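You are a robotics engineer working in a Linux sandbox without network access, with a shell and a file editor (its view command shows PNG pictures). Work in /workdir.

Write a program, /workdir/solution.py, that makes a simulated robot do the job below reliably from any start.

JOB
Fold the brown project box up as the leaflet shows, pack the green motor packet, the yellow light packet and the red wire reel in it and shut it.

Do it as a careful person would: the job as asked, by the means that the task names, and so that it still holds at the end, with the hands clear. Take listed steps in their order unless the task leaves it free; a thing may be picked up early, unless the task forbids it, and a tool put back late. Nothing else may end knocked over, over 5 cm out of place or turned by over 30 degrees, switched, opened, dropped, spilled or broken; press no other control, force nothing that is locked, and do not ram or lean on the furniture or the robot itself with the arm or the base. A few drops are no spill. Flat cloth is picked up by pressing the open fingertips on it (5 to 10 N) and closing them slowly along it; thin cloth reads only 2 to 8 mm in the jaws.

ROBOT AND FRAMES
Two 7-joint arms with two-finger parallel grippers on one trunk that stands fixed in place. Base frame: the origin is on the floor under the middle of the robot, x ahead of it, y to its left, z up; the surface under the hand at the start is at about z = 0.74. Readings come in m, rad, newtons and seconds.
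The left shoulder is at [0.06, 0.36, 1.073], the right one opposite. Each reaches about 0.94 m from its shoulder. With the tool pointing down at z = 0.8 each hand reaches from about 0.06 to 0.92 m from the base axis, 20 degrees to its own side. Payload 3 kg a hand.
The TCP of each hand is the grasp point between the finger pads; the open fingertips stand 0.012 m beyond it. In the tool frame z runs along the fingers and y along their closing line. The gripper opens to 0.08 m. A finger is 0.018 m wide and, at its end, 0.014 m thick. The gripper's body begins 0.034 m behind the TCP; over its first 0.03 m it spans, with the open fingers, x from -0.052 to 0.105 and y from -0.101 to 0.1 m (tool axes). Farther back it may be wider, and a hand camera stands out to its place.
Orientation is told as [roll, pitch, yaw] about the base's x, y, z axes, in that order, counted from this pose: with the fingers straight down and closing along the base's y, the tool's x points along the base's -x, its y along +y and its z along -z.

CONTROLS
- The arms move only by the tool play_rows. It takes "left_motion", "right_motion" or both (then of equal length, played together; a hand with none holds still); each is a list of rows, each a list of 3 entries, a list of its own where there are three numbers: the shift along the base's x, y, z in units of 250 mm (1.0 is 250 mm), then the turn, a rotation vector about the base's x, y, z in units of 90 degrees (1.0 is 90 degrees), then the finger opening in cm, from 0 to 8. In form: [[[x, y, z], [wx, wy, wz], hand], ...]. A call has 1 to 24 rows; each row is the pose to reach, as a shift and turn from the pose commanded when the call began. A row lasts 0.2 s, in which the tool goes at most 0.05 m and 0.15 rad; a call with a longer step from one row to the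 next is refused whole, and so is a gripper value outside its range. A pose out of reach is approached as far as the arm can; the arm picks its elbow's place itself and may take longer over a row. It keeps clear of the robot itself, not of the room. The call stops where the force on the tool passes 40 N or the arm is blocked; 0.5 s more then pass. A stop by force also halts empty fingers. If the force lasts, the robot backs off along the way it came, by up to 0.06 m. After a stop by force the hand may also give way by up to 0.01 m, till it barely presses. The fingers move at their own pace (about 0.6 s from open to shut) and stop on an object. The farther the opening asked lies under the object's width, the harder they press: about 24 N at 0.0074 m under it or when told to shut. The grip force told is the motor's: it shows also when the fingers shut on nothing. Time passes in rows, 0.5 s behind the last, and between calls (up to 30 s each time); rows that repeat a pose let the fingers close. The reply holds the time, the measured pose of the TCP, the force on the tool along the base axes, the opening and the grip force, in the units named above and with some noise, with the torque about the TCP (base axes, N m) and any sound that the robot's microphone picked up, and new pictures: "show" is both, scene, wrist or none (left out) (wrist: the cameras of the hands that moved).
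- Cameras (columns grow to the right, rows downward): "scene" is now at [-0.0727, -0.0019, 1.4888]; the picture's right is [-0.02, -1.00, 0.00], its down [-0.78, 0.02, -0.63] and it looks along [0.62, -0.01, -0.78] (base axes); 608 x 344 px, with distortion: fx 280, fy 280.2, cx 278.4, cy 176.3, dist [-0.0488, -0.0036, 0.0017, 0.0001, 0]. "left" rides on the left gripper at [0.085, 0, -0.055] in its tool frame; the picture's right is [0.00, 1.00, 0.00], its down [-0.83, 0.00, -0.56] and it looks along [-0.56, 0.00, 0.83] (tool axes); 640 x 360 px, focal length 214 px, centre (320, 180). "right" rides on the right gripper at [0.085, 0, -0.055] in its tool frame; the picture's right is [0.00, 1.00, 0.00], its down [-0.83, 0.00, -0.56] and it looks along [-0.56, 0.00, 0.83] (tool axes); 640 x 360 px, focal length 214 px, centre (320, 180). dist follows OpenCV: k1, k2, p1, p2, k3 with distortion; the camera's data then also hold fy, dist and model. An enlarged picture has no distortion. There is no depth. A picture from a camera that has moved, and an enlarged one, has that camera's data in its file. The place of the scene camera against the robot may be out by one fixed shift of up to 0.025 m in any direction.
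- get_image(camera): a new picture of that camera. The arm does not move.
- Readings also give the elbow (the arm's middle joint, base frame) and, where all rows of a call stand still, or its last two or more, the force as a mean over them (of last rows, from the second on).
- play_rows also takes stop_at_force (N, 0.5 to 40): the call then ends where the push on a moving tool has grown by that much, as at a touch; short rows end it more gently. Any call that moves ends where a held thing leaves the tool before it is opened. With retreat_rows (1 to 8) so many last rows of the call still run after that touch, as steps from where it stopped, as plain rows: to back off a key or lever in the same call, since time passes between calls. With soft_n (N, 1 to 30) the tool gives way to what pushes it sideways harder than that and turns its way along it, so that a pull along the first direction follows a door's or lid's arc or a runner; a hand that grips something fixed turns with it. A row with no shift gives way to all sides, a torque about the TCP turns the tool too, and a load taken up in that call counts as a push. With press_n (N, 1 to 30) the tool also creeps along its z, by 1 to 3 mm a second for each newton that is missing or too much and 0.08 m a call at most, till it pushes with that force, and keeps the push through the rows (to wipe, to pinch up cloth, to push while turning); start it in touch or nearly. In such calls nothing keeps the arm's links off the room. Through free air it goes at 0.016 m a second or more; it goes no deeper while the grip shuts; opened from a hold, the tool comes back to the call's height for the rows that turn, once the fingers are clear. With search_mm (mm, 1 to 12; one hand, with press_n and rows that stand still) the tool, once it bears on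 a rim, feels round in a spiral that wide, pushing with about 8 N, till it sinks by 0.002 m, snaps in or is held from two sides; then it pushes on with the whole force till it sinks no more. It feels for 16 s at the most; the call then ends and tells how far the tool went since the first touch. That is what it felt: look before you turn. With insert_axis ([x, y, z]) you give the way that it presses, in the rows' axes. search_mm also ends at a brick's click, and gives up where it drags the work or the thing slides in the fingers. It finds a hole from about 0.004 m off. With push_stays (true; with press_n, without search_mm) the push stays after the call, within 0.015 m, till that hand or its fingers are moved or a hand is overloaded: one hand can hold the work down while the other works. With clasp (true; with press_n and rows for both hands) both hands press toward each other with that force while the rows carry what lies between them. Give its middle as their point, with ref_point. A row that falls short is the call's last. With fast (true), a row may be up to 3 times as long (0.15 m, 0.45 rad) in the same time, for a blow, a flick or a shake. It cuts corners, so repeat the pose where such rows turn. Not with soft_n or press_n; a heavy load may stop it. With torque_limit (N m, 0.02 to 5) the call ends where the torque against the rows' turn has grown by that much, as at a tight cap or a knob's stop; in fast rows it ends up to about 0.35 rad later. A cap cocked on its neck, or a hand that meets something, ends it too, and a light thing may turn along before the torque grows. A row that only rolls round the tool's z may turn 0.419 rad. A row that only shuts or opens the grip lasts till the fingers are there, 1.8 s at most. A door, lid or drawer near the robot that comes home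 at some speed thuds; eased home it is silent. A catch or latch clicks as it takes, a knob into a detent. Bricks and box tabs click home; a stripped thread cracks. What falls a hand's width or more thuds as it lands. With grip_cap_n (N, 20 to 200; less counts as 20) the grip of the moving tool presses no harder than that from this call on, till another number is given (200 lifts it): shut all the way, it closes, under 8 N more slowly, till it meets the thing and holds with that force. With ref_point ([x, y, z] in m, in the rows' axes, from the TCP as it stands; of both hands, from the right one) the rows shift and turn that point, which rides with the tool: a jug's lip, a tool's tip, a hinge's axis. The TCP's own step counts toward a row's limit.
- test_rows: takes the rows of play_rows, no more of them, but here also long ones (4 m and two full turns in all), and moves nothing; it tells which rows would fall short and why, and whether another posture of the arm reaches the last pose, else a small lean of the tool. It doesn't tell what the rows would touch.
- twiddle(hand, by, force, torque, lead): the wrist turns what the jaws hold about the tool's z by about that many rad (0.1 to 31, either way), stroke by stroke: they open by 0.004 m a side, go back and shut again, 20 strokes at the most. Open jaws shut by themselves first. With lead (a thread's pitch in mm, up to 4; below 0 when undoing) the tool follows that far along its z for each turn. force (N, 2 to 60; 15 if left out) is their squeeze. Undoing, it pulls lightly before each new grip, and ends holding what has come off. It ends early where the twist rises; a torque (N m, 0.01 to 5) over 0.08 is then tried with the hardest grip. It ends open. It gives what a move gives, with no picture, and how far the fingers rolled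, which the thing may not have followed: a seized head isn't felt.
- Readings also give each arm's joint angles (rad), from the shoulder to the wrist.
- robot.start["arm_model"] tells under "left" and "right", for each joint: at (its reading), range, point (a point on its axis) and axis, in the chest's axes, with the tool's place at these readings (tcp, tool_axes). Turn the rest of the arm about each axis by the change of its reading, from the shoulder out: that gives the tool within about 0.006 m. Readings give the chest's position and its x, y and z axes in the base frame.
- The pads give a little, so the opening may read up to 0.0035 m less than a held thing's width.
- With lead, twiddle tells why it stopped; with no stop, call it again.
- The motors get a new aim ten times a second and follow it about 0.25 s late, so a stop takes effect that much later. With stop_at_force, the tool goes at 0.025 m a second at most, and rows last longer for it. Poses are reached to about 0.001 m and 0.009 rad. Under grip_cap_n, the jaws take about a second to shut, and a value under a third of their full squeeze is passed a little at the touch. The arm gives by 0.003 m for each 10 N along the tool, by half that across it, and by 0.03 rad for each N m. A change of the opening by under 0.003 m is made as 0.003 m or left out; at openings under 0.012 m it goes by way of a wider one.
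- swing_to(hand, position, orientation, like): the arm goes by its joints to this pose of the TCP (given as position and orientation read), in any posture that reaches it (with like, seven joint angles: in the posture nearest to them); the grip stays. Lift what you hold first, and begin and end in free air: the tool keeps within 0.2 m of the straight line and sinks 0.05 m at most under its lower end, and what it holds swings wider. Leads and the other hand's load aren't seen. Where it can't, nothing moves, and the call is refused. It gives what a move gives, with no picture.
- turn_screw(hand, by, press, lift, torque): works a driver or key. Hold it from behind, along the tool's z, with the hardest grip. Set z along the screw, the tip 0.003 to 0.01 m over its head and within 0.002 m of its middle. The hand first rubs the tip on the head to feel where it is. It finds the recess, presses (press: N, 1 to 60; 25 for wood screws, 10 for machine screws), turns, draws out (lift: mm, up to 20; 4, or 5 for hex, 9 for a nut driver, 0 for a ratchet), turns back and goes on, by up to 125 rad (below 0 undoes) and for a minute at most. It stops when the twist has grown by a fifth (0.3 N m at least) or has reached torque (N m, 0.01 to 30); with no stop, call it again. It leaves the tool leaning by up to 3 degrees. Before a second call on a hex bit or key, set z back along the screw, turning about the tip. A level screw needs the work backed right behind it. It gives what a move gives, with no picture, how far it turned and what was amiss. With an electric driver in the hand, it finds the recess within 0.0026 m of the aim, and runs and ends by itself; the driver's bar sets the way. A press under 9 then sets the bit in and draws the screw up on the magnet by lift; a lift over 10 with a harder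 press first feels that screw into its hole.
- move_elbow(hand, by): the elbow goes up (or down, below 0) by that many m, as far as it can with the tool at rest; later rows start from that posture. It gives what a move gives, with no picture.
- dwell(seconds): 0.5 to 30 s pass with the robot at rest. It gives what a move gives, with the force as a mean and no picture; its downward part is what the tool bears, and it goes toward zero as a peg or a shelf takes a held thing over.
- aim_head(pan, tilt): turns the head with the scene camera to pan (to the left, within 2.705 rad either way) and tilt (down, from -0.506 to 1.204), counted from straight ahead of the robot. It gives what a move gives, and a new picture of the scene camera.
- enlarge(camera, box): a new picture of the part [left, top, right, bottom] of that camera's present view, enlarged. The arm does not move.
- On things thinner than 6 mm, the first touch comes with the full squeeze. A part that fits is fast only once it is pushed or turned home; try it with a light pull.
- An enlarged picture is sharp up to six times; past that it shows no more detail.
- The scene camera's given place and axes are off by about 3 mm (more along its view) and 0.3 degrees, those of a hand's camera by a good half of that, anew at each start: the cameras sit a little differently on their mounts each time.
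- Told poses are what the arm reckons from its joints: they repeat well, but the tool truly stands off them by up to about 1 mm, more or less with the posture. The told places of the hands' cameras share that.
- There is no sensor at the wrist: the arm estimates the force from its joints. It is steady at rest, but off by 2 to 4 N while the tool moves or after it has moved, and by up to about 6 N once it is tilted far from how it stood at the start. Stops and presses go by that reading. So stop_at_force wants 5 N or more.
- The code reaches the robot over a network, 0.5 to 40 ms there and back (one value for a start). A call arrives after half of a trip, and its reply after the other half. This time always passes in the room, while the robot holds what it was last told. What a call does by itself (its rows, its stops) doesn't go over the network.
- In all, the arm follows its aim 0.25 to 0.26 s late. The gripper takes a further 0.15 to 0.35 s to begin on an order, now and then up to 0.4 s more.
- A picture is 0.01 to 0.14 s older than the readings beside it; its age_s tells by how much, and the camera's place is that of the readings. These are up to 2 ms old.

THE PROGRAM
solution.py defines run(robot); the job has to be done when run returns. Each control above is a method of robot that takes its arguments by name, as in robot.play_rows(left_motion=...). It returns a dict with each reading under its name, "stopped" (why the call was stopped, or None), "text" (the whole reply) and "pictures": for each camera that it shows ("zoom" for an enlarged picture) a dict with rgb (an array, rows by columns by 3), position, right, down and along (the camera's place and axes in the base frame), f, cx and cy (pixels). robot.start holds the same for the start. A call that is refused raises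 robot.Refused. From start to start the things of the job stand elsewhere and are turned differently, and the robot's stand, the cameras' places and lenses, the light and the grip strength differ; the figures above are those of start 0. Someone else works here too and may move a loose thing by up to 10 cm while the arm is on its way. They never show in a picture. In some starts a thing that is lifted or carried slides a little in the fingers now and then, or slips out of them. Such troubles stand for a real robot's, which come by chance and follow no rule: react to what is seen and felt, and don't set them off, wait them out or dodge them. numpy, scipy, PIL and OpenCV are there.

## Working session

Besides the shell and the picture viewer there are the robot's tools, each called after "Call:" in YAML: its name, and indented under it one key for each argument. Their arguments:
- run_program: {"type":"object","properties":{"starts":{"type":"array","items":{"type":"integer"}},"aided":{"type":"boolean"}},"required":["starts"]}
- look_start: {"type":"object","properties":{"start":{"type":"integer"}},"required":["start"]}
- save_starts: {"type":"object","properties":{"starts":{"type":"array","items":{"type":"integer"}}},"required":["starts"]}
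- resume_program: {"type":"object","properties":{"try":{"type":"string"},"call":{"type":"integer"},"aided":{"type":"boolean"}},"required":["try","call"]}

Start 0 reads:
time_s: 0.0
left_position: [0.5447, 0.3234, 0.9964]
left_orientation: [0.0, 0.0, 0.0]
left_contact_force: [0.0, 0.0, 0.0]
left_ft_torque: [0.0, 0.0, 0.0]
left_opening: 0.0801
left_grip_force: 0.0
left_joint angles: [0.037, -0.086, 0.04, 2.377, 0.003, 0.85, 0.073]
left_elbow: [0.115, 0.355, 1.3949]
right_position: [0.6498, -0.2134, 1.0122]
right_orientation: [0.0, 0.0, 0.002]
right_contact_force: [0.0, 0.0, 0.0]
right_ft_torque: [0.0, 0.0, 0.0]
right_opening: 0.0801
right_grip_force: 0.1
right_joint angles: [0.166, 0.234, 0.082, 1.92, -0.023, 0.99, 0.258]
right_elbow: [0.2101, -0.328, 1.3611]
chest position: [-0.0001, 0.0001, 1.0728]
chest axes: [[1.0, 0.0004, 0.0], [-0.0004, 1.0, 0.0], [0.0, 0.0, 1.0]]
head pan, tilt: [-0.021, 0.895]
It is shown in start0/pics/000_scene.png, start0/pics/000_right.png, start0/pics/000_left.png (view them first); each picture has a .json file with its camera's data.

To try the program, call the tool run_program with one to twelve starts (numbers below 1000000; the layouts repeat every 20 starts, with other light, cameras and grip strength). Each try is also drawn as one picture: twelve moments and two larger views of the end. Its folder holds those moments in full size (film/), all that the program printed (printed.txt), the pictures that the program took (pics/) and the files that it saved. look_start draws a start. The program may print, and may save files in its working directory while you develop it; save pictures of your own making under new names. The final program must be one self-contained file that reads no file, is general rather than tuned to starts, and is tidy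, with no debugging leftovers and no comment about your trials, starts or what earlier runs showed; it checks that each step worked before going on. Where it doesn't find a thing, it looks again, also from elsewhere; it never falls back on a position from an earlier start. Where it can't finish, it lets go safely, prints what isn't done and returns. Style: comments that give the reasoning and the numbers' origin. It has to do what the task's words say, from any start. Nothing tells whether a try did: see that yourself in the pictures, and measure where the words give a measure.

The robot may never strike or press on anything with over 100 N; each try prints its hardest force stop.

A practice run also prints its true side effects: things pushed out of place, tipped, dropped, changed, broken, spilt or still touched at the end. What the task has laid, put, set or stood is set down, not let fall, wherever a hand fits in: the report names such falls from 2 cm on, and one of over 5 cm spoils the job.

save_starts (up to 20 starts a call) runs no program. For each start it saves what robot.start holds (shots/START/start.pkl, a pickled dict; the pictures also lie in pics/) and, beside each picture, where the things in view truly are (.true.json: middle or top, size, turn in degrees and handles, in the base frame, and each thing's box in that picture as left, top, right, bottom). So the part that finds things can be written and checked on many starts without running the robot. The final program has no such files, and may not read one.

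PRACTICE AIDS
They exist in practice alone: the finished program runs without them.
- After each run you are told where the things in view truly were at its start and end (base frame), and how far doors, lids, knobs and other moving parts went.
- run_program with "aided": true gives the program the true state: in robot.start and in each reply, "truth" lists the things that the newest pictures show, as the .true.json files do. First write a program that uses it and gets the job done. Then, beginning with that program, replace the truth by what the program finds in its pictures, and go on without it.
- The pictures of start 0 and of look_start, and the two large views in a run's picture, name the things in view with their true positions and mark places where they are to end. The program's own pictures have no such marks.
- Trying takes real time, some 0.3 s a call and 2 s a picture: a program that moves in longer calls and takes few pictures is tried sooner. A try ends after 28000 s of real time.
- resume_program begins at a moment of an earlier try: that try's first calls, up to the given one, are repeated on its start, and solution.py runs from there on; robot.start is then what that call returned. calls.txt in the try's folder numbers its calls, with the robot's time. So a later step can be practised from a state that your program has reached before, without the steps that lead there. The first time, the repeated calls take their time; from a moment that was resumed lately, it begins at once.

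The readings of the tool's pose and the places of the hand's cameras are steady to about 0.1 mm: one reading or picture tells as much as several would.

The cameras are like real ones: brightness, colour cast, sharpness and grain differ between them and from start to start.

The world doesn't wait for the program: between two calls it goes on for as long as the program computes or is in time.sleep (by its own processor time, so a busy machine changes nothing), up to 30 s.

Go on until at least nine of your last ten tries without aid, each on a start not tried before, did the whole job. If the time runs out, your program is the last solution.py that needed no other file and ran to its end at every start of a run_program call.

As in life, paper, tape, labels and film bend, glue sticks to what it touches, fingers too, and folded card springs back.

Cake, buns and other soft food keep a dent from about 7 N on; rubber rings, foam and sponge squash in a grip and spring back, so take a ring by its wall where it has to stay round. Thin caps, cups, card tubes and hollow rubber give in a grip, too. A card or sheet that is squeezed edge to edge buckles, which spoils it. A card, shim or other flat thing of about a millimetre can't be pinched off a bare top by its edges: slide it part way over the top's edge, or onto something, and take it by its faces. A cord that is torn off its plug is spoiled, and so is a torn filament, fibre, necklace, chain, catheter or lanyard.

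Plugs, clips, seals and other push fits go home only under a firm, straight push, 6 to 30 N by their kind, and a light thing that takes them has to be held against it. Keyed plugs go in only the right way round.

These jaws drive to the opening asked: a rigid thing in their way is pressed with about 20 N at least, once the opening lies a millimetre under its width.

```bash
cd /workdir; ls -laR . | head -50; cat start0/pics/*.json; nproc; free -g; python3 -V; python3 -c "import cv2, scipy, numpy; print(cv2.__version__, scipy.__version__, numpy.__version__)"
```

```text
.:
total 16
drwxr-xr-x  4 agent agent 4096 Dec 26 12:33 .
drwxr-xr-x 22 root  root  4096 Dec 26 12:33 ..
drwxr-xr-x  2 agent agent 4096 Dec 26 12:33 pics
drwxr-xr-x  3 agent agent 4096 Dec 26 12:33 start0

./pics:
total 8
drwxr-xr-x 2 agent agent 4096 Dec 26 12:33 .
drwxr-xr-x 4 agent agent 4096 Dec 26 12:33 ..

./start0:
total 12
drwxr-xr-x 3 agent agent 4096 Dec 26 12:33 .
drwxr-xr-x 4 agent agent 4096 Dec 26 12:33 ..
drwxr-xr-x 2 agent agent 4096 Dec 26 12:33 pics

./start0/pics:
total 924
drwxr-xr-x 2 agent agent   4096 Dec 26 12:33 .
drwxr-xr-x 3 agent agent   4096 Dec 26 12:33 ..
-rw-r--r-- 1 agent agent    194 Jan  1  1970 000_left.json
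-rw-r--r-- 1 agent agent 332612 Jan  1  1970 000_left.png
-rw-r--r-- 1 agent agent    196 Jan  1  1970 000_right.json
-rw-r--r-- 1 agent agent 262560 Jan  1  1970 000_right.png
-rw-r--r-- 1 agent agent    280 Jan  1  1970 000_scene.json
-rw-r--r-- 1 agent agent 322544 Jan  1  1970 000_scene.png
{"position": [0.4591, 0.3236, 1.0506], "right": [-0.001, 1.0, 0.0001], "down": [0.8261, 0.0008, 0.5635], "along": [0.5635, 0.0007, -0.8261], "f": 213.7, "cx": 320.0, "cy": 180.0, "age_s": 0.041}{"position": [0.5642, -0.2138, 1.0675], "right": [-0.0016, 1.0, -0.0004], "down": [0.8261, 0.0016, 0.5636], "along": [0.5635, 0.0005, -0.8261], "f": 213.7, "cx": 320.0, "cy": 180.0, "age_s": 0.03}{"position": [-0.0727, -0.0019, 1.4888], "right": [-0.0207, -0.9998, 0.0], "down": [-0.7804, 0.0161, -0.6251], "along": [0.6249, -0.0129, -0.7806], "f": 280.0, "cx": 278.4, "cy": 176.3, "fy": 280.2, "dist": [-0.0488, -0.0036, 0.0017, 0.0001, 0], "model": "radial", "age_s": 0.049}2
               total        used        free      shared  buff/cache   available
Mem:               3           0           3           0           0           3
Swap:              0           0           0
Python 3.13.15
4.12.0 1.16.1 2.3.5
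```

View /workdir/start0/pics/000_scene.png

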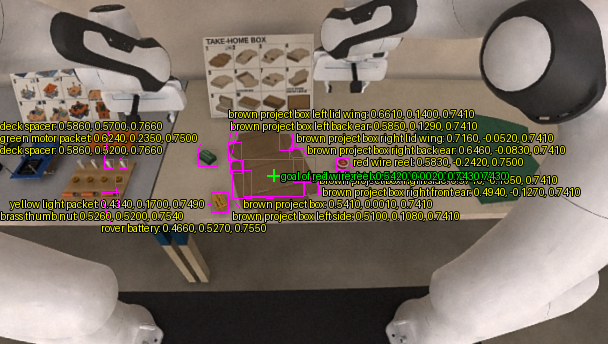

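View /workdir/start0/pics/000_right.png

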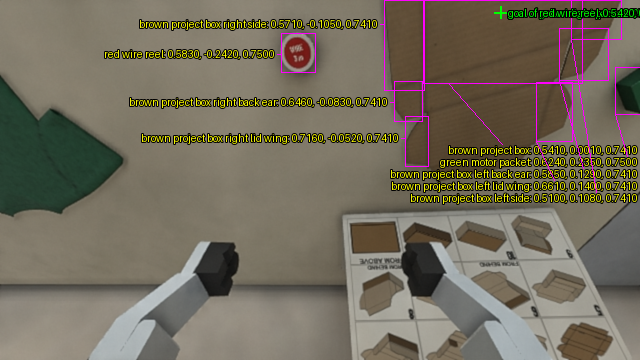

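View /workdir/start0/pics/000_left.png

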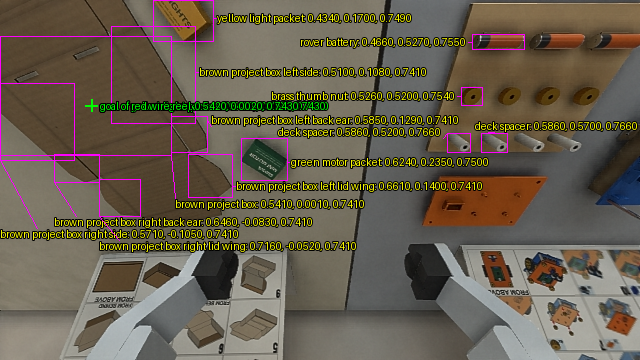

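Call:
save_starts:
  starts: [0,1,2,3,4,5,6,7,8,9,10,11,12,13,14,15,16,17,18,19]

```text
shots/0: start.pkl, pics/000_scene.true.json, pics/000_right.true.json, pics/000_left.true.json
shots/1: start.pkl, pics/000_scene.true.json, pics/000_right.true.json, pics/000_left.true.json
shots/2: start.pkl, pics/000_scene.true.json, pics/000_right.true.json, pics/000_left.true.json
shots/3: start.pkl, pics/000_scene.true.json, pics/000_right.true.json, pics/000_left.true.json
shots/4: start.pkl, pics/000_scene.true.json, pics/000_right.true.json, pics/000_left.true.json
shots/5: start.pkl, pics/000_scene.true.json, pics/000_right.true.json, pics/000_left.true.json
shots/6: start.pkl, pics/000_scene.true.json, pics/000_right.true.json, pics/000_left.true.json
shots/7: start.pkl, pics/000_scene.true.json, pics/000_right.true.json, pics/000_left.true.json
shots/8: start.pkl, pics/000_scene.true.json, pics/000_right.true.json, pics/000_left.true.json
shots/9: start.pkl, pics/000_scene.true.json, pics/000_right.true.json, pics/000_left.true.json
shots/10: start.pkl, pics/000_scene.true.json, pics/000_right.true.json, pics/000_left.true.json
shots/11: start.pkl, pics/000_scene.true.json, pics/000_right.true.json, pics/000_left.true.json
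shots/12: start.pkl, pics/000_scene.true.json, pics/000_right.true.json, pics/000_left.true.json
shots/13: start.pkl, pics/000_scene.true.json, pics/000_right.true.json, pics/000_left.true.json
shots/14: start.pkl, pics/000_scene.true.json, pics/000_right.true.json, pics/000_left.true.json
shots/15: start.pkl, pics/000_scene.true.json, pics/000_right.true.json, pics/000_left.true.json
shots/16: start.pkl, pics/000_scene.true.json, pics/000_right.true.json, pics/000_left.true.json
shots/17: start.pkl, pics/000_scene.true.json, pics/000_right.true.json, pics/000_left.true.json
shots/18: start.pkl, pics/000_scene.true.json, pics/000_right.true.json, pics/000_left.true.json
shots/19: start.pkl, pics/000_scene.true.json, pics/000_right.true.json, pics/000_left.true.json
```

```bash
cd /workdir; cat > solution.py <<'EOF'
import numpy as np, pickle
from PIL import Image
def run(robot):
    s = robot.start
    print({k:(v if k not in('pictures',) else None) for k,v in s.items()})
    for name, box in [('leaf',[195,30,325,125]),('blank',[195,110,365,225]),('l1',[200,42,260,85]),('l2',[255,42,315,85]),('l3',[200,78,260,121]),('l4',[255,78,315,121])]:
        r = robot.enlarge(camera='scene', box=box)
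        p = r['pictures']['zoom']
        print(name, p['rgb'].shape, {k:v for k,v in p.items() if k!='rgb'})
        Image.fromarray(p['rgb']).save(name+'.png')
EOF
```

```text
(no output)
```

Call:
run_program:
  starts: [0]
  aided: true

```text
start 0: the program ran to its end; ended at 1 s after 6 calls; force stops 0; side effects: none; picture: runs/002_start0/film.png
truly, at the start (base frame, m): brown project box middle [0.541, 0.001, 0.741], turned -74.0 degrees; green motor packet middle [0.624, 0.235, 0.75], turned -130.0 degrees; brown project box inside top [0.542, 0.002, 0.743], turned -74.0 degrees; yellow light packet middle [0.434, 0.17, 0.749], turned 28.0 degrees; red wire reel middle [0.583, -0.242, 0.75], turned 102.0 degrees; brown project box right back ear middle [0.646, -0.083, 0.741], turned to 0.0 degrees (shut 90.0, open 0.0); brown project box right side middle [0.571, -0.105, 0.741], turned to 0.0 degrees (shut 90.0, open 0.0); deck spacer middle [0.586, 0.52, 0.766], turned 90.0 degrees; brass thumb nut middle [0.526, 0.52, 0.754], turned 90.0 degrees; brown project box right lid wing middle [0.716, -0.052, 0.741], turned to 0.0 degrees (shut 90.0, open 0.0); brown project box left back ear middle [0.585, 0.129, 0.741], turned to 0.0 degrees (shut 90.0, open 0.0); brown project box right front ear middle [0.494, -0.127, 0.741], turned to -0.0 degrees (shut 90.0, open 0.0); rover battery middle [0.466, 0.527, 0.755], turned -90.0 degrees; brown project box left lid wing middle [0.661, 0.14, 0.741], turned to 0.0 degrees (shut 90.0, open 0.0); brown project box left side middle [0.51, 0.108, 0.741], turned to 0.0 degrees (shut 90.0, open 0.0); deck spacer middle [0.586, 0.57, 0.766], turned 90.0 degrees
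truly, at the end (base frame, m): brown project box middle [0.541, 0.001, 0.741], turned -74.0 degrees; green motor packet middle [0.624, 0.235, 0.75], turned -130.0 degrees; brown project box inside top [0.542, 0.002, 0.743], turned -74.0 degrees; yellow light packet middle [0.434, 0.17, 0.749], turned 28.0 degrees; red wire reel middle [0.583, -0.242, 0.75], turned 102.0 degrees; brown project box right back ear middle [0.646, -0.083, 0.741], turned to 0.0 degrees (shut 90.0, open 0.0); brown project box right side middle [0.571, -0.105, 0.741], turned to 0.0 degrees (shut 90.0, open 0.0); deck spacer middle [0.586, 0.52, 0.766], turned 90.0 degrees; brass thumb nut middle [0.526, 0.52, 0.754], turned 90.0 degrees; brown project box right lid wing middle [0.716, -0.052, 0.741], turned to 0.0 degrees (shut 90.0, open 0.0); brown project box left back ear middle [0.585, 0.129, 0.741], turned to 0.0 degrees (shut 90.0, open 0.0); brown project box right front ear middle [0.494, -0.127, 0.741], turned to -0.0 degrees (shut 90.0, open 0.0); rover battery middle [0.466, 0.527, 0.755], turned -90.0 degrees; brown project box left lid wing middle [0.661, 0.14, 0.741], turned to 0.0 degrees (shut 90.0, open 0.0); brown project box left side middle [0.51, 0.108, 0.741], turned to 0.0 degrees (shut 90.0, open 0.0); deck spacer middle [0.586, 0.57, 0.766], turned 90.0 degrees
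truly, parts that move: brown project box right back ear turns from 90 (shut) to 0 (open) degrees: 0 at the start, 0 to 0 on the way, 0 at the end; brown project box right side turns from 90 (shut) to 0 (open) degrees: 0 at the start, 0 to 0 on the way, 0 at the end; brown project box right lid wing turns from 90 (shut) to 0 (open) degrees: 0 at the start, 0 to 0 on the way, 0 at the end; brown project box left back ear turns from 90 (shut) to 0 (open) degrees: 0 at the start, 0 to 0 on the way, 0 at the end; brown project box right front ear turns from 90 (shut) to 0 (open) degrees: -0 at the start, -0 to -0 on the way, -0 at the end; brown project box left lid wing turns from 90 (shut) to 0 (open) degrees: 0 at the start, 0 to 0 on the way, 0 at the end; brown project box left side turns from 90 (shut) to 0 (open) degrees: 0 at the start, 0 to 0 on the way, 0 at the end
, 1.0]], 'slides': [False, False, False, False, False, False, False], 'tcp': [0.5449, 0.3232, -0.0765], 'tool_axes': [[-1.0, -0.0001, 0.0], [-0.0001, 1.0, 0.0004], [0.0, 0.0004, -1.0]]}, 'right': {'at': [0.16546, 0.23387, 0.08273, 1.91916, -0.02286, 0.98943, 0.25796], 'range': [[-2.86234, 2.86234], [-1.72788, 1.72788], [-2.86234, 2.86234], [0.10472, 3.03687], [-2.86234, 2.86234], [-0.57596, 3.12414], [-3.64774, 2.07694]], 'point': [[0.06, -0.36, 0.0], [0.06, -0.36, 0.0], [0.1322, -0.3479, 0.3074], [0.21, -0.328, 0.2883], [0.5645, -0.2362, 0.1464], [0.5645, -0.2362, 0.1464], [0.6496, -0.2137, 0.0394]], 'axis': [[0.0, 0.0, 1.0], [-0.1648, 0.9863, 0.0], [0.2286, 0.0382, 0.9728], [-0.2435, 0.9697, 0.0192], [0.8079, 0.2137, -0.5492], [-0.2557, 0.9667, 0.0], [0.0, 0.0001, -1.0]], 'slides': [False, False, False, False, False, False, False], 'tcp': [0.6496, -0.2137, -0.0606], 'tool_axes': [[-1.0, -0.0006, 0.0],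 [-0.0006, 1.0, 0.0001], [0.0, 0.0001, -1.0]]}}}
leaf (346, 608, 3) {'position': array([-0.0727, -0.0019,  1.4888]), 'right': array([-0.0209, -0.9998,  0.    ]), 'down': array([-0.7804,  0.0163, -0.6251]), 'along': array([ 0.6249, -0.0131, -0.7806]), 'f': 986.1, 'cx': 370.5, 'cy': 526.5, 'age_s': 0.045}
blank (346, 608, 3) {'position': array([-0.0727, -0.0019,  1.4888]), 'right': array([-0.0211, -0.9998,  0.    ]), 'down': array([-0.7804,  0.0165, -0.6251]), 'along': array([ 0.6249, -0.0132, -0.7806]), 'f': 835.6, 'cx': 299.0, 'cy': 199.5, 'age_s': 0.018}
l1 (346, 608, 3) {'position': array([-0.0727, -0.0019,  1.4888]), 'right': array([-0.0211, -0.9998,  0.    ]), 'down': array([-0.7804,  0.0164, -0.6251]), 'along': array([ 0.6249, -0.0132, -0.7806]), 'f': 2154.9, 'cx': 682.3, 'cy': 1052.5, 'age_s': 0.035}
l2 (346, 608, 3) {'position': array([-0.0727, -0.0019,  1.4888]), 'right': array([-0.0211, -0.9998,  0.    ]), 'down': array([-0.7804,  0.0164, -0.6251]), 'along': array([ 0.6249, -0.0132, -0.7806]), 'f': 2179.8, 'cx': 251.9, 'cy': 1060.7, 'age_s': 0.041}
l3 (346, 608, 3) {'position': array([-0.0727, -0.0019,  1.4888]), 'right': array([-0.0211, -0.9998,  0.    ]), 'down': array([-0.7804,  0.0164, -0.6251]), 'along': array([ 0.6249, -0.0132, -0.7806]), 'f': 2200.2, 'cx': 688.2, 'cy': 781.5, 'age_s': 0.048}
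l4 (346, 608, 3) {'position': array([-0.0727, -0.0019,  1.4888]), 'right': array([-0.021 , -0.9998,  0.    ]), 'down': array([-0.7804,  0.0164, -0.6251]), 'along': array([ 0.6249, -0.0132, -0.7806]), 'f': 2210.6, 'cx': 251.6, 'cy': 782.8, 'age_s': 0.031}
```

```bash
cd /workdir; ls -R runs | head -40; cat runs/002_start0/printed.txt | head -c 7000; echo; cat shots/0/pics/000_scene.true.json
```

```text
runs:
002_start0

runs/002_start0:
blank.png
calls.txt
film
film.png
l1.png
l2.png
l3.png
l4.png
leaf.png
pics
printed.txt
solution.py

runs/002_start0/film:
00_0s.png
01_0s.png
02_0s.png
03_0s.png
04_0s.png
05_0s.png
06_1s.png
07_1s.png
08_1s.png
09_1s.png
10_1s.png
11_1s.png

runs/002_start0/pics:
000_left.json
000_left.png
000_right.json
000_right.png
000_scene.json
000_scene.png
001_zoom.json
001_zoom.png
{'stopped': None, 'text': 'time_s: 0.0\nleft_position: [0.5447, 0.3234, 0.9964]\nleft_orientation: [0.0, 0.0, 0.0]\nleft_contact_force: [0.0, 0.0, 0.0]\nleft_ft_torque: [0.0, 0.0, 0.0]\nleft_opening: 0.0801\nleft_grip_force: 0.0\nleft_joint angles: [0.037, -0.086, 0.04, 2.377, 0.003, 0.85, 0.073]\nleft_elbow: [0.115, 0.355, 1.3949]\nright_position: [0.6498, -0.2134, 1.0122]\nright_orientation: [0.0, 0.0, 0.002]\nright_contact_force: [0.0, 0.0, 0.0]\nright_ft_torque: [0.0, 0.0, 0.0]\nright_opening: 0.0801\nright_grip_force: 0.1\nright_joint angles: [0.166, 0.234, 0.082, 1.92, -0.023, 0.99, 0.258]\nright_elbow: [0.2101, -0.328, 1.3611]\nchest position: [-0.0001, 0.0001, 1.0728]\nchest axes: [[1.0, 0.0004, 0.0], [-0.0004, 1.0, 0.0], [0.0, 0.0, 1.0]]\nhead pan, tilt: [-0.021, 0.895]', 'time_s': 0.0, 'left_position': [0.5447, 0.3234, 0.9964], 'left_orientation': [0.0, 0.0, 0.0], 'left_contact_force': [0.0, 0.0, 0.0], 'left_ft_torque': [0.0, 0.0, 0.0], 'left_opening': 0.0801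, 'left_grip_force': 0.0, 'left_joint angles': [0.037, -0.086, 0.04, 2.377, 0.003, 0.85, 0.073], 'left_elbow': [0.115, 0.355, 1.3949], 'right_position': [0.6498, -0.2134, 1.0122], 'right_orientation': [0.0, 0.0, 0.002], 'right_contact_force': [0.0, 0.0, 0.0], 'right_ft_torque': [0.0, 0.0, 0.0], 'right_opening': 0.0801, 'right_grip_force': 0.1, 'right_joint angles': [0.166, 0.234, 0.082, 1.92, -0.023, 0.99, 0.258], 'right_elbow': [0.2101, -0.328, 1.3611], 'chest position': [-0.0001, 0.0001, 1.0728], 'chest axes': [[1.0, 0.0004, 0.0], [-0.0004, 1.0, 0.0], [0.0, 0.0, 1.0]], 'head pan, tilt': [-0.021, 0.895], 'truth': [{'name': 'brown project box', 'centre': [0.541, 0.001, 0.741], 'size': [0.178, 0.113, 0.003], 'yaw': -74.0, 'tilt': 0, 'foot_top_z': [0.74, 0.743]}, {'name': 'green motor packet', 'centre': [0.624, 0.235, 0.75], 'size': [0.058, 0.038, 0.02], 'yaw': -130.0, 'tilt': 0, 'foot_top_z': [0.74, 0.76]}, {'name': 'brown project box inside', 'top': [0.542, 0.002, 0.743], 'size': [0.151, 0.076], 'yaw': -74.0}, {'name': 'yellow light packet', 'centre': [0.434, 0.17, 0.749], 'size': [0.055, 0.036, 0.018], 'yaw': 28.0, 'tilt': 0, 'foot_top_z': [0.74, 0.758]}, {'name': 'red wire reel', 'centre': [0.583, -0.242, 0.75], 'size': [0.042, 0.042, 0.02], 'yaw': 102.0, 'tilt': 0, 'foot_top_z': [0.74, 0.76]}, {'name': 'brown project box right back ear', 'centre': [0.646, -0.083, 0.741], 'handles': [[0.662, -0.074, 0.741]], 'moves': 'turns', 'axis': [0.28, -0.96, 0.0], 'pivot': [0.622, -0.091, 0.741], 'now': 0.0, 'shut_open': [90.0, 0.0]}, {'name': 'brown project box right side', 'centre': [0.571, -0.105, 0.741], 'moves': 'turns', 'axis': [-0.96, -0.28, 0.0], 'pivot': [0.565, -0.084, 0.741], 'now': 0.0, 'shut_open': [90.0, 0.0]}, {'name': 'deck spacer', 'centre': [0.586, 0.52, 0.766],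 'size': [0.013, 0.013, 0.036], 'yaw': 90.0, 'tilt': 0, 'foot_top_z': [0.748, 0.784]}, {'name': 'brass thumb nut', 'centre': [0.526, 0.52, 0.754], 'size': [0.021, 0.021, 0.013], 'yaw': 90.0, 'tilt': 0, 'foot_top_z': [0.748, 0.761]}, {'name': 'brown project box right lid wing', 'centre': [0.716, -0.052, 0.741], 'handles': [[0.729, -0.061, 0.741]], 'moves': 'turns', 'axis': [-0.96, -0.28, 0.0], 'pivot': [0.709, -0.038, 0.741], 'now': 0.0, 'shut_open': [90.0, 0.0]}, {'name': 'brown project box left back ear', 'centre': [0.585, 0.129, 0.741], 'handles': [[0.604, 0.125, 0.741]], 'moves': 'turns', 'axis': [0.28, -0.96, 0.0], 'pivot': [0.561, 0.123, 0.741], 'now': 0.0, 'shut_open': [90.0, 0.0]}, {'name': 'brown project box right front ear', 'centre': [0.494, -0.127, 0.741], 'handles': [[0.473, -0.129, 0.741]], 'moves': 'turns', 'axis': [-0.28, 0.96, 0.0], 'pivot': [0.52, -0.12, 0.741], 'now': -0.0, 'shut_open': [90.0, 0.0]}, {'name': 'rover battery', 'centre': [0.466, 0.527, 0.755], 'size': [0.05, 0.014, 0.014], 'yaw': -90.0, 'tilt': 0, 'foot_top_z': [0.748, 0.762]}, {'name': 'brown project box left lid wing', 'centre': [0.661, 0.14, 0.741], 'handles': [[0.667, 0.154, 0.741]], 'moves': 'turns', 'axis': [0.96, 0.28, 0.0], 'pivot': [0.663, 0.124, 0.741], 'now': 0.0, 'shut_open': [90.0, 0.0]}, {'name': 'brown project box left side', 'centre': [0.51, 0.108, 0.741], 'moves': 'turns', 'axis': [0.96, 0.28, 0.0], 'pivot': [0.516, 0.087, 0.741], 'now': 0.0, 'shut_open': [90.0, 0.0]}, {'name': 'deck spacer', 'centre': [0.586, 0.57, 0.766], 'size': [0.013, 0.013, 0.036], 'yaw': 90.0, 'tilt': 0, 'foot_top_z': [0.748, 0.784]}], 'pictures': None, 'arm_model': {'left': {'at': [0.03648, -0.08535, 0.03927, 2.37661, 0.00401, 0.85015, 0.07313], 'range': [[-2.86234, 2.86234], [-1.72788, 1.72788],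 [-2.86234, 2.86234], [0.10472, 3.03687], [-2.86234, 2.86234], [-0.57596, 3.12414], [-3.64774, 2.07694]], 'point': [[0.06, 0.36, 0.0], [0.06, 0.36, 0.0], [0.0331, 0.361, 0.3149], [0.1151, 0.3548, 0.3219], [0.4571, 0.3295, 0.1305], [0.4571, 0.3295, 0.1305], [0.5449, 0.3231, 0.0235]], 'axis': [[0.0, 0.0, -1.0], [0.0364, 0.9993, 0.0], [0.0851, -0.0031, -0.9964], [0.0755, 0.9971, 0.0033], [-0.7494, 0.0545, 0.6599], [0.0729, 0.9973, 0.0004], [0.0, -0.0004, 1.0]], 'slides': [False, False, False, False, False, False, False], 'tcp': [0.5449, 0.3232, -0.0765], 'tool_axes': [[-1.0, -0.0001, 0.0], [-0.0001, 1.0, 0.0004], [0.0, 0.0004, -1.0]]}, 'right': {'at': [0.16546, 0.23387, 0.08273, 1.91916, -0.02286, 0.98943, 0.25796], 'range': [[-2.86234, 2.86234], [-1.72788, 1.72788], [-2.86234, 2.86234], [0.10472, 3.03687], [-2.86234, 2.86234], [-0.57596, 3.12414], [-3.64774, 2.07694]], 'point': [[0.06, -0.36, 0.0], [0.06, -0.36, 0.0], [0.1322, -0.3479, 0.3074], [0.21, -0.328, 0.2883], [0.5645, -0.2362, 0.1464], [0.5645, -0.2362, 0.1464], [0.6496, -0.2137, 0.0394]], 'axis': [[0.0, 0.0, 1.0], [-0.1648, 0.9863, 0.0], [0.2286, 0.0382, 0.9728], [-0.2435, 0.9697, 0.0192], [0.8079, 0.2137, -0.5492], [-0.2557, 0.9667, 0.0], [0.0, 0.0001, -1.0]], 'slides': [False, False, False, False, False, False, False], 'tcp': [0.6496, -0.2137, -0.0606], 'tool_axes': [[-1.0, -0.0006, 0.0], [-0.0006, 1.0, 0.0001], [0.0, 0.0001, -1.0]]}}}
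leaf (346, 608, 3) {'position': array([-0.0727, -0.0019,  1.4888]), 'right': array([-0.0209, -0.9998,  0.    ]), 'down': array([-0.7804,  0.0163, -0.6251]), 'along': array([ 0.6249, -0.0131, -0.7806]), 'f': 986.1, 'cx': 370.5, 'cy': 526.5, 'age_s': 0.045}
blank (346, 608, 3) {'position': array([-0.0727, -0.0019,  1.4888]), 'right': array([-0.0211, -0.9998,  0.    ]), 'down': array([-0.7804,  0.0165, -0.6251]), 'along': array([ 0.6249, -0.0132, -0.7806]), 'f': 835.6, 'cx': 299.0, 'cy': 199.5, 'age_s': 0.018}
l1 (346, 608, 3) {'position': array([-0.0727, -0.0019,  1.4888]), 'right': array([-0.0211, -0.9998,  0.    ]), 'down': array([-0.7804,  0.0164, -0.6251]), 'along': array([ 0.6249, -0.0132, -0.7806]), 'f': 2154.9, 'cx': 682.3, 'cy': 1052.5, 'age_s': 0.035}
l2 (346, 608, 3) {'position': array([-0.0727, -0.0019,  1.4888]), 'right': array([-0.0211, -0.9998,  0.    ]), 'down': array([-0.7804,  0.0164, -0.6251]), 'along': array([ 0.6249, -0.0132, -0.7806]), 'f': 2179.8, 'cx': 251.9, 'c
{"time_s": 0.0, "things": [{"name": "brown project box", "centre": [0.541, 0.001, 0.741], "size": [0.178, 0.113, 0.003], "yaw": -74.0, "tilt": 0, "foot_top_z": [0.74, 0.743], "box": [243, 159, 303, 196]}, {"name": "green motor packet", "centre": [0.624, 0.235, 0.75], "size": [0.058, 0.038, 0.02], "yaw": -130.0, "tilt": 0, "foot_top_z": [0.74, 0.76], "box": [198, 149, 217, 166]}, {"name": "brown project box inside", "top": [0.542, 0.002, 0.743], "size": [0.151, 0.076], "yaw": -74.0}, {"name": "yellow light packet", "centre": [0.434, 0.17, 0.749], "size": [0.055, 0.036, 0.018], "yaw": 28.0, "tilt": 0, "foot_top_z": [0.74, 0.758], "box": [211, 192, 228, 212]}, {"name": "red wire reel", "centre": [0.583, -0.242, 0.75], "size": [0.042, 0.042, 0.02], "yaw": 102.0, "tilt": 0, "foot_top_z": [0.74, 0.76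], "box": [336, 158, 349, 170]}, {"name": "brown project box right back ear", "centre": [0.646, -0.083, 0.741], "handles": [[0.662, -0.074, 0.741]], "moves": "turns", "axis": [0.28, -0.96, 0.0], "pivot": [0.622, -0.091, 0.741], "now": 0.0, "shut_open": [90.0, 0.0], "box": [289, 148, 303, 159]}, {"name": "brown project box right side", "centre": [0.571, -0.105, 0.741], "moves": "turns", "axis": [-0.96, -0.28, 0.0], "pivot": [0.565, -0.084, 0.741], "now": 0.0, "shut_open": [90.0, 0.0], "box": [293, 157, 315, 182]}, {"name": "deck spacer", "centre": [0.586, 0.52, 0.766], "size": [0.013, 0.013, 0.036], "yaw": 90.0, "tilt": 0, "foot_top_z": [0.748, 0.784], "box": [119, 159, 127, 168]}, {"name": "brass thumb nut", "centre": [0.526, 0.52, 0.754], "size": [0.021, 0.021, 0.013], "yaw": 90.0, "tilt": 0, "foot_top_z": [0.748, 0.761], "box": [115, 175, 123, 183]}, {"name": "brown project box right lid wing", "centre": [0.716, -0.052, 0.741], "handles": [[0.729, -0.061, 0.741]], "moves": "turns", "axis": [-0.96, -0.28, 0.0], "pivot": [0.709, -0.038, 0.741], "now": 0.0, "shut_open": [90.0, 0.0], "box": [279, 133, 292, 150]}, {"name": "brown project box left back ear", "centre": [0.585, 0.129, 0.741], "handles": [[0.604, 0.125, 0.741]], "moves": "turns", "axis": [0.28, -0.96, 0.0], "pivot": [0.561, 0.123, 0.741], "now": 0.0, "shut_open": [90.0, 0.0], "box": [230, 160, 242, 173]}, {"name": "brown project box right front ear", "centre": [0.494, -0.127, 0.741], "handles": [[0.473, -0.129, 0.741]], "moves": "turns", "axis": [-0.28, 0.96, 0.0], "pivot": [0.52, -0.12, 0.741], "now": -0.0, "shut_open": [90.0, 0.0], "box": [304, 178, 318, 195]}, {"name": "rover battery", "centre": [0.466, 0.527, 0.755], "size": [0.05, 0.014, 0.014], "yaw": -90.0, "tilt": 0, "foot_top_z": [0.748, 0.762], "box":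 [101, 192, 119, 197]}, {"name": "brown project box left lid wing", "centre": [0.661, 0.14, 0.741], "handles": [[0.667, 0.154, 0.741]], "moves": "turns", "axis": [0.96, 0.28, 0.0], "pivot": [0.663, 0.124, 0.741], "now": 0.0, "shut_open": [90.0, 0.0], "box": [228, 142, 241, 160]}, {"name": "brown project box left side", "centre": [0.51, 0.108, 0.741], "moves": "turns", "axis": [0.96, 0.28, 0.0], "pivot": [0.516, 0.087, 0.741], "now": 0.0, "shut_open": [90.0, 0.0], "box": [232, 170, 251, 198]}, {"name": "deck spacer", "centre": [0.586, 0.57, 0.766], "size": [0.013, 0.013, 0.036], "yaw": 90.0, "tilt": 0, "foot_top_z": [0.748, 0.784], "box": [104, 159, 113, 168]}]}
```

```bash
cd /workdir/runs/002_start0; python3 -c "
from PIL import Image
ims=[Image.open(f'l{i}.png') for i in (1,2,3,4)]
W,H=ims[0].size
o=Image.new('RGB',(2*W,2*H))
for i,m in enumerate(ims): o.paste(m,((i%2)*W,(i//2)*H))
o=o.resize((int(2*W*1.4),int(2*H*1.4)),Image.LANCZOS)
o.save('/workdir/pics/leaf4.png')
Image.open('blank.png').resize((1216,692),Image.LANCZOS).save('/workdir/pics/blank.png')
Image.open('leaf.png').resize((1216,692),Image.LANCZOS).save('/workdir/pics/leaf.png')
"
```

```text
(no output)
```

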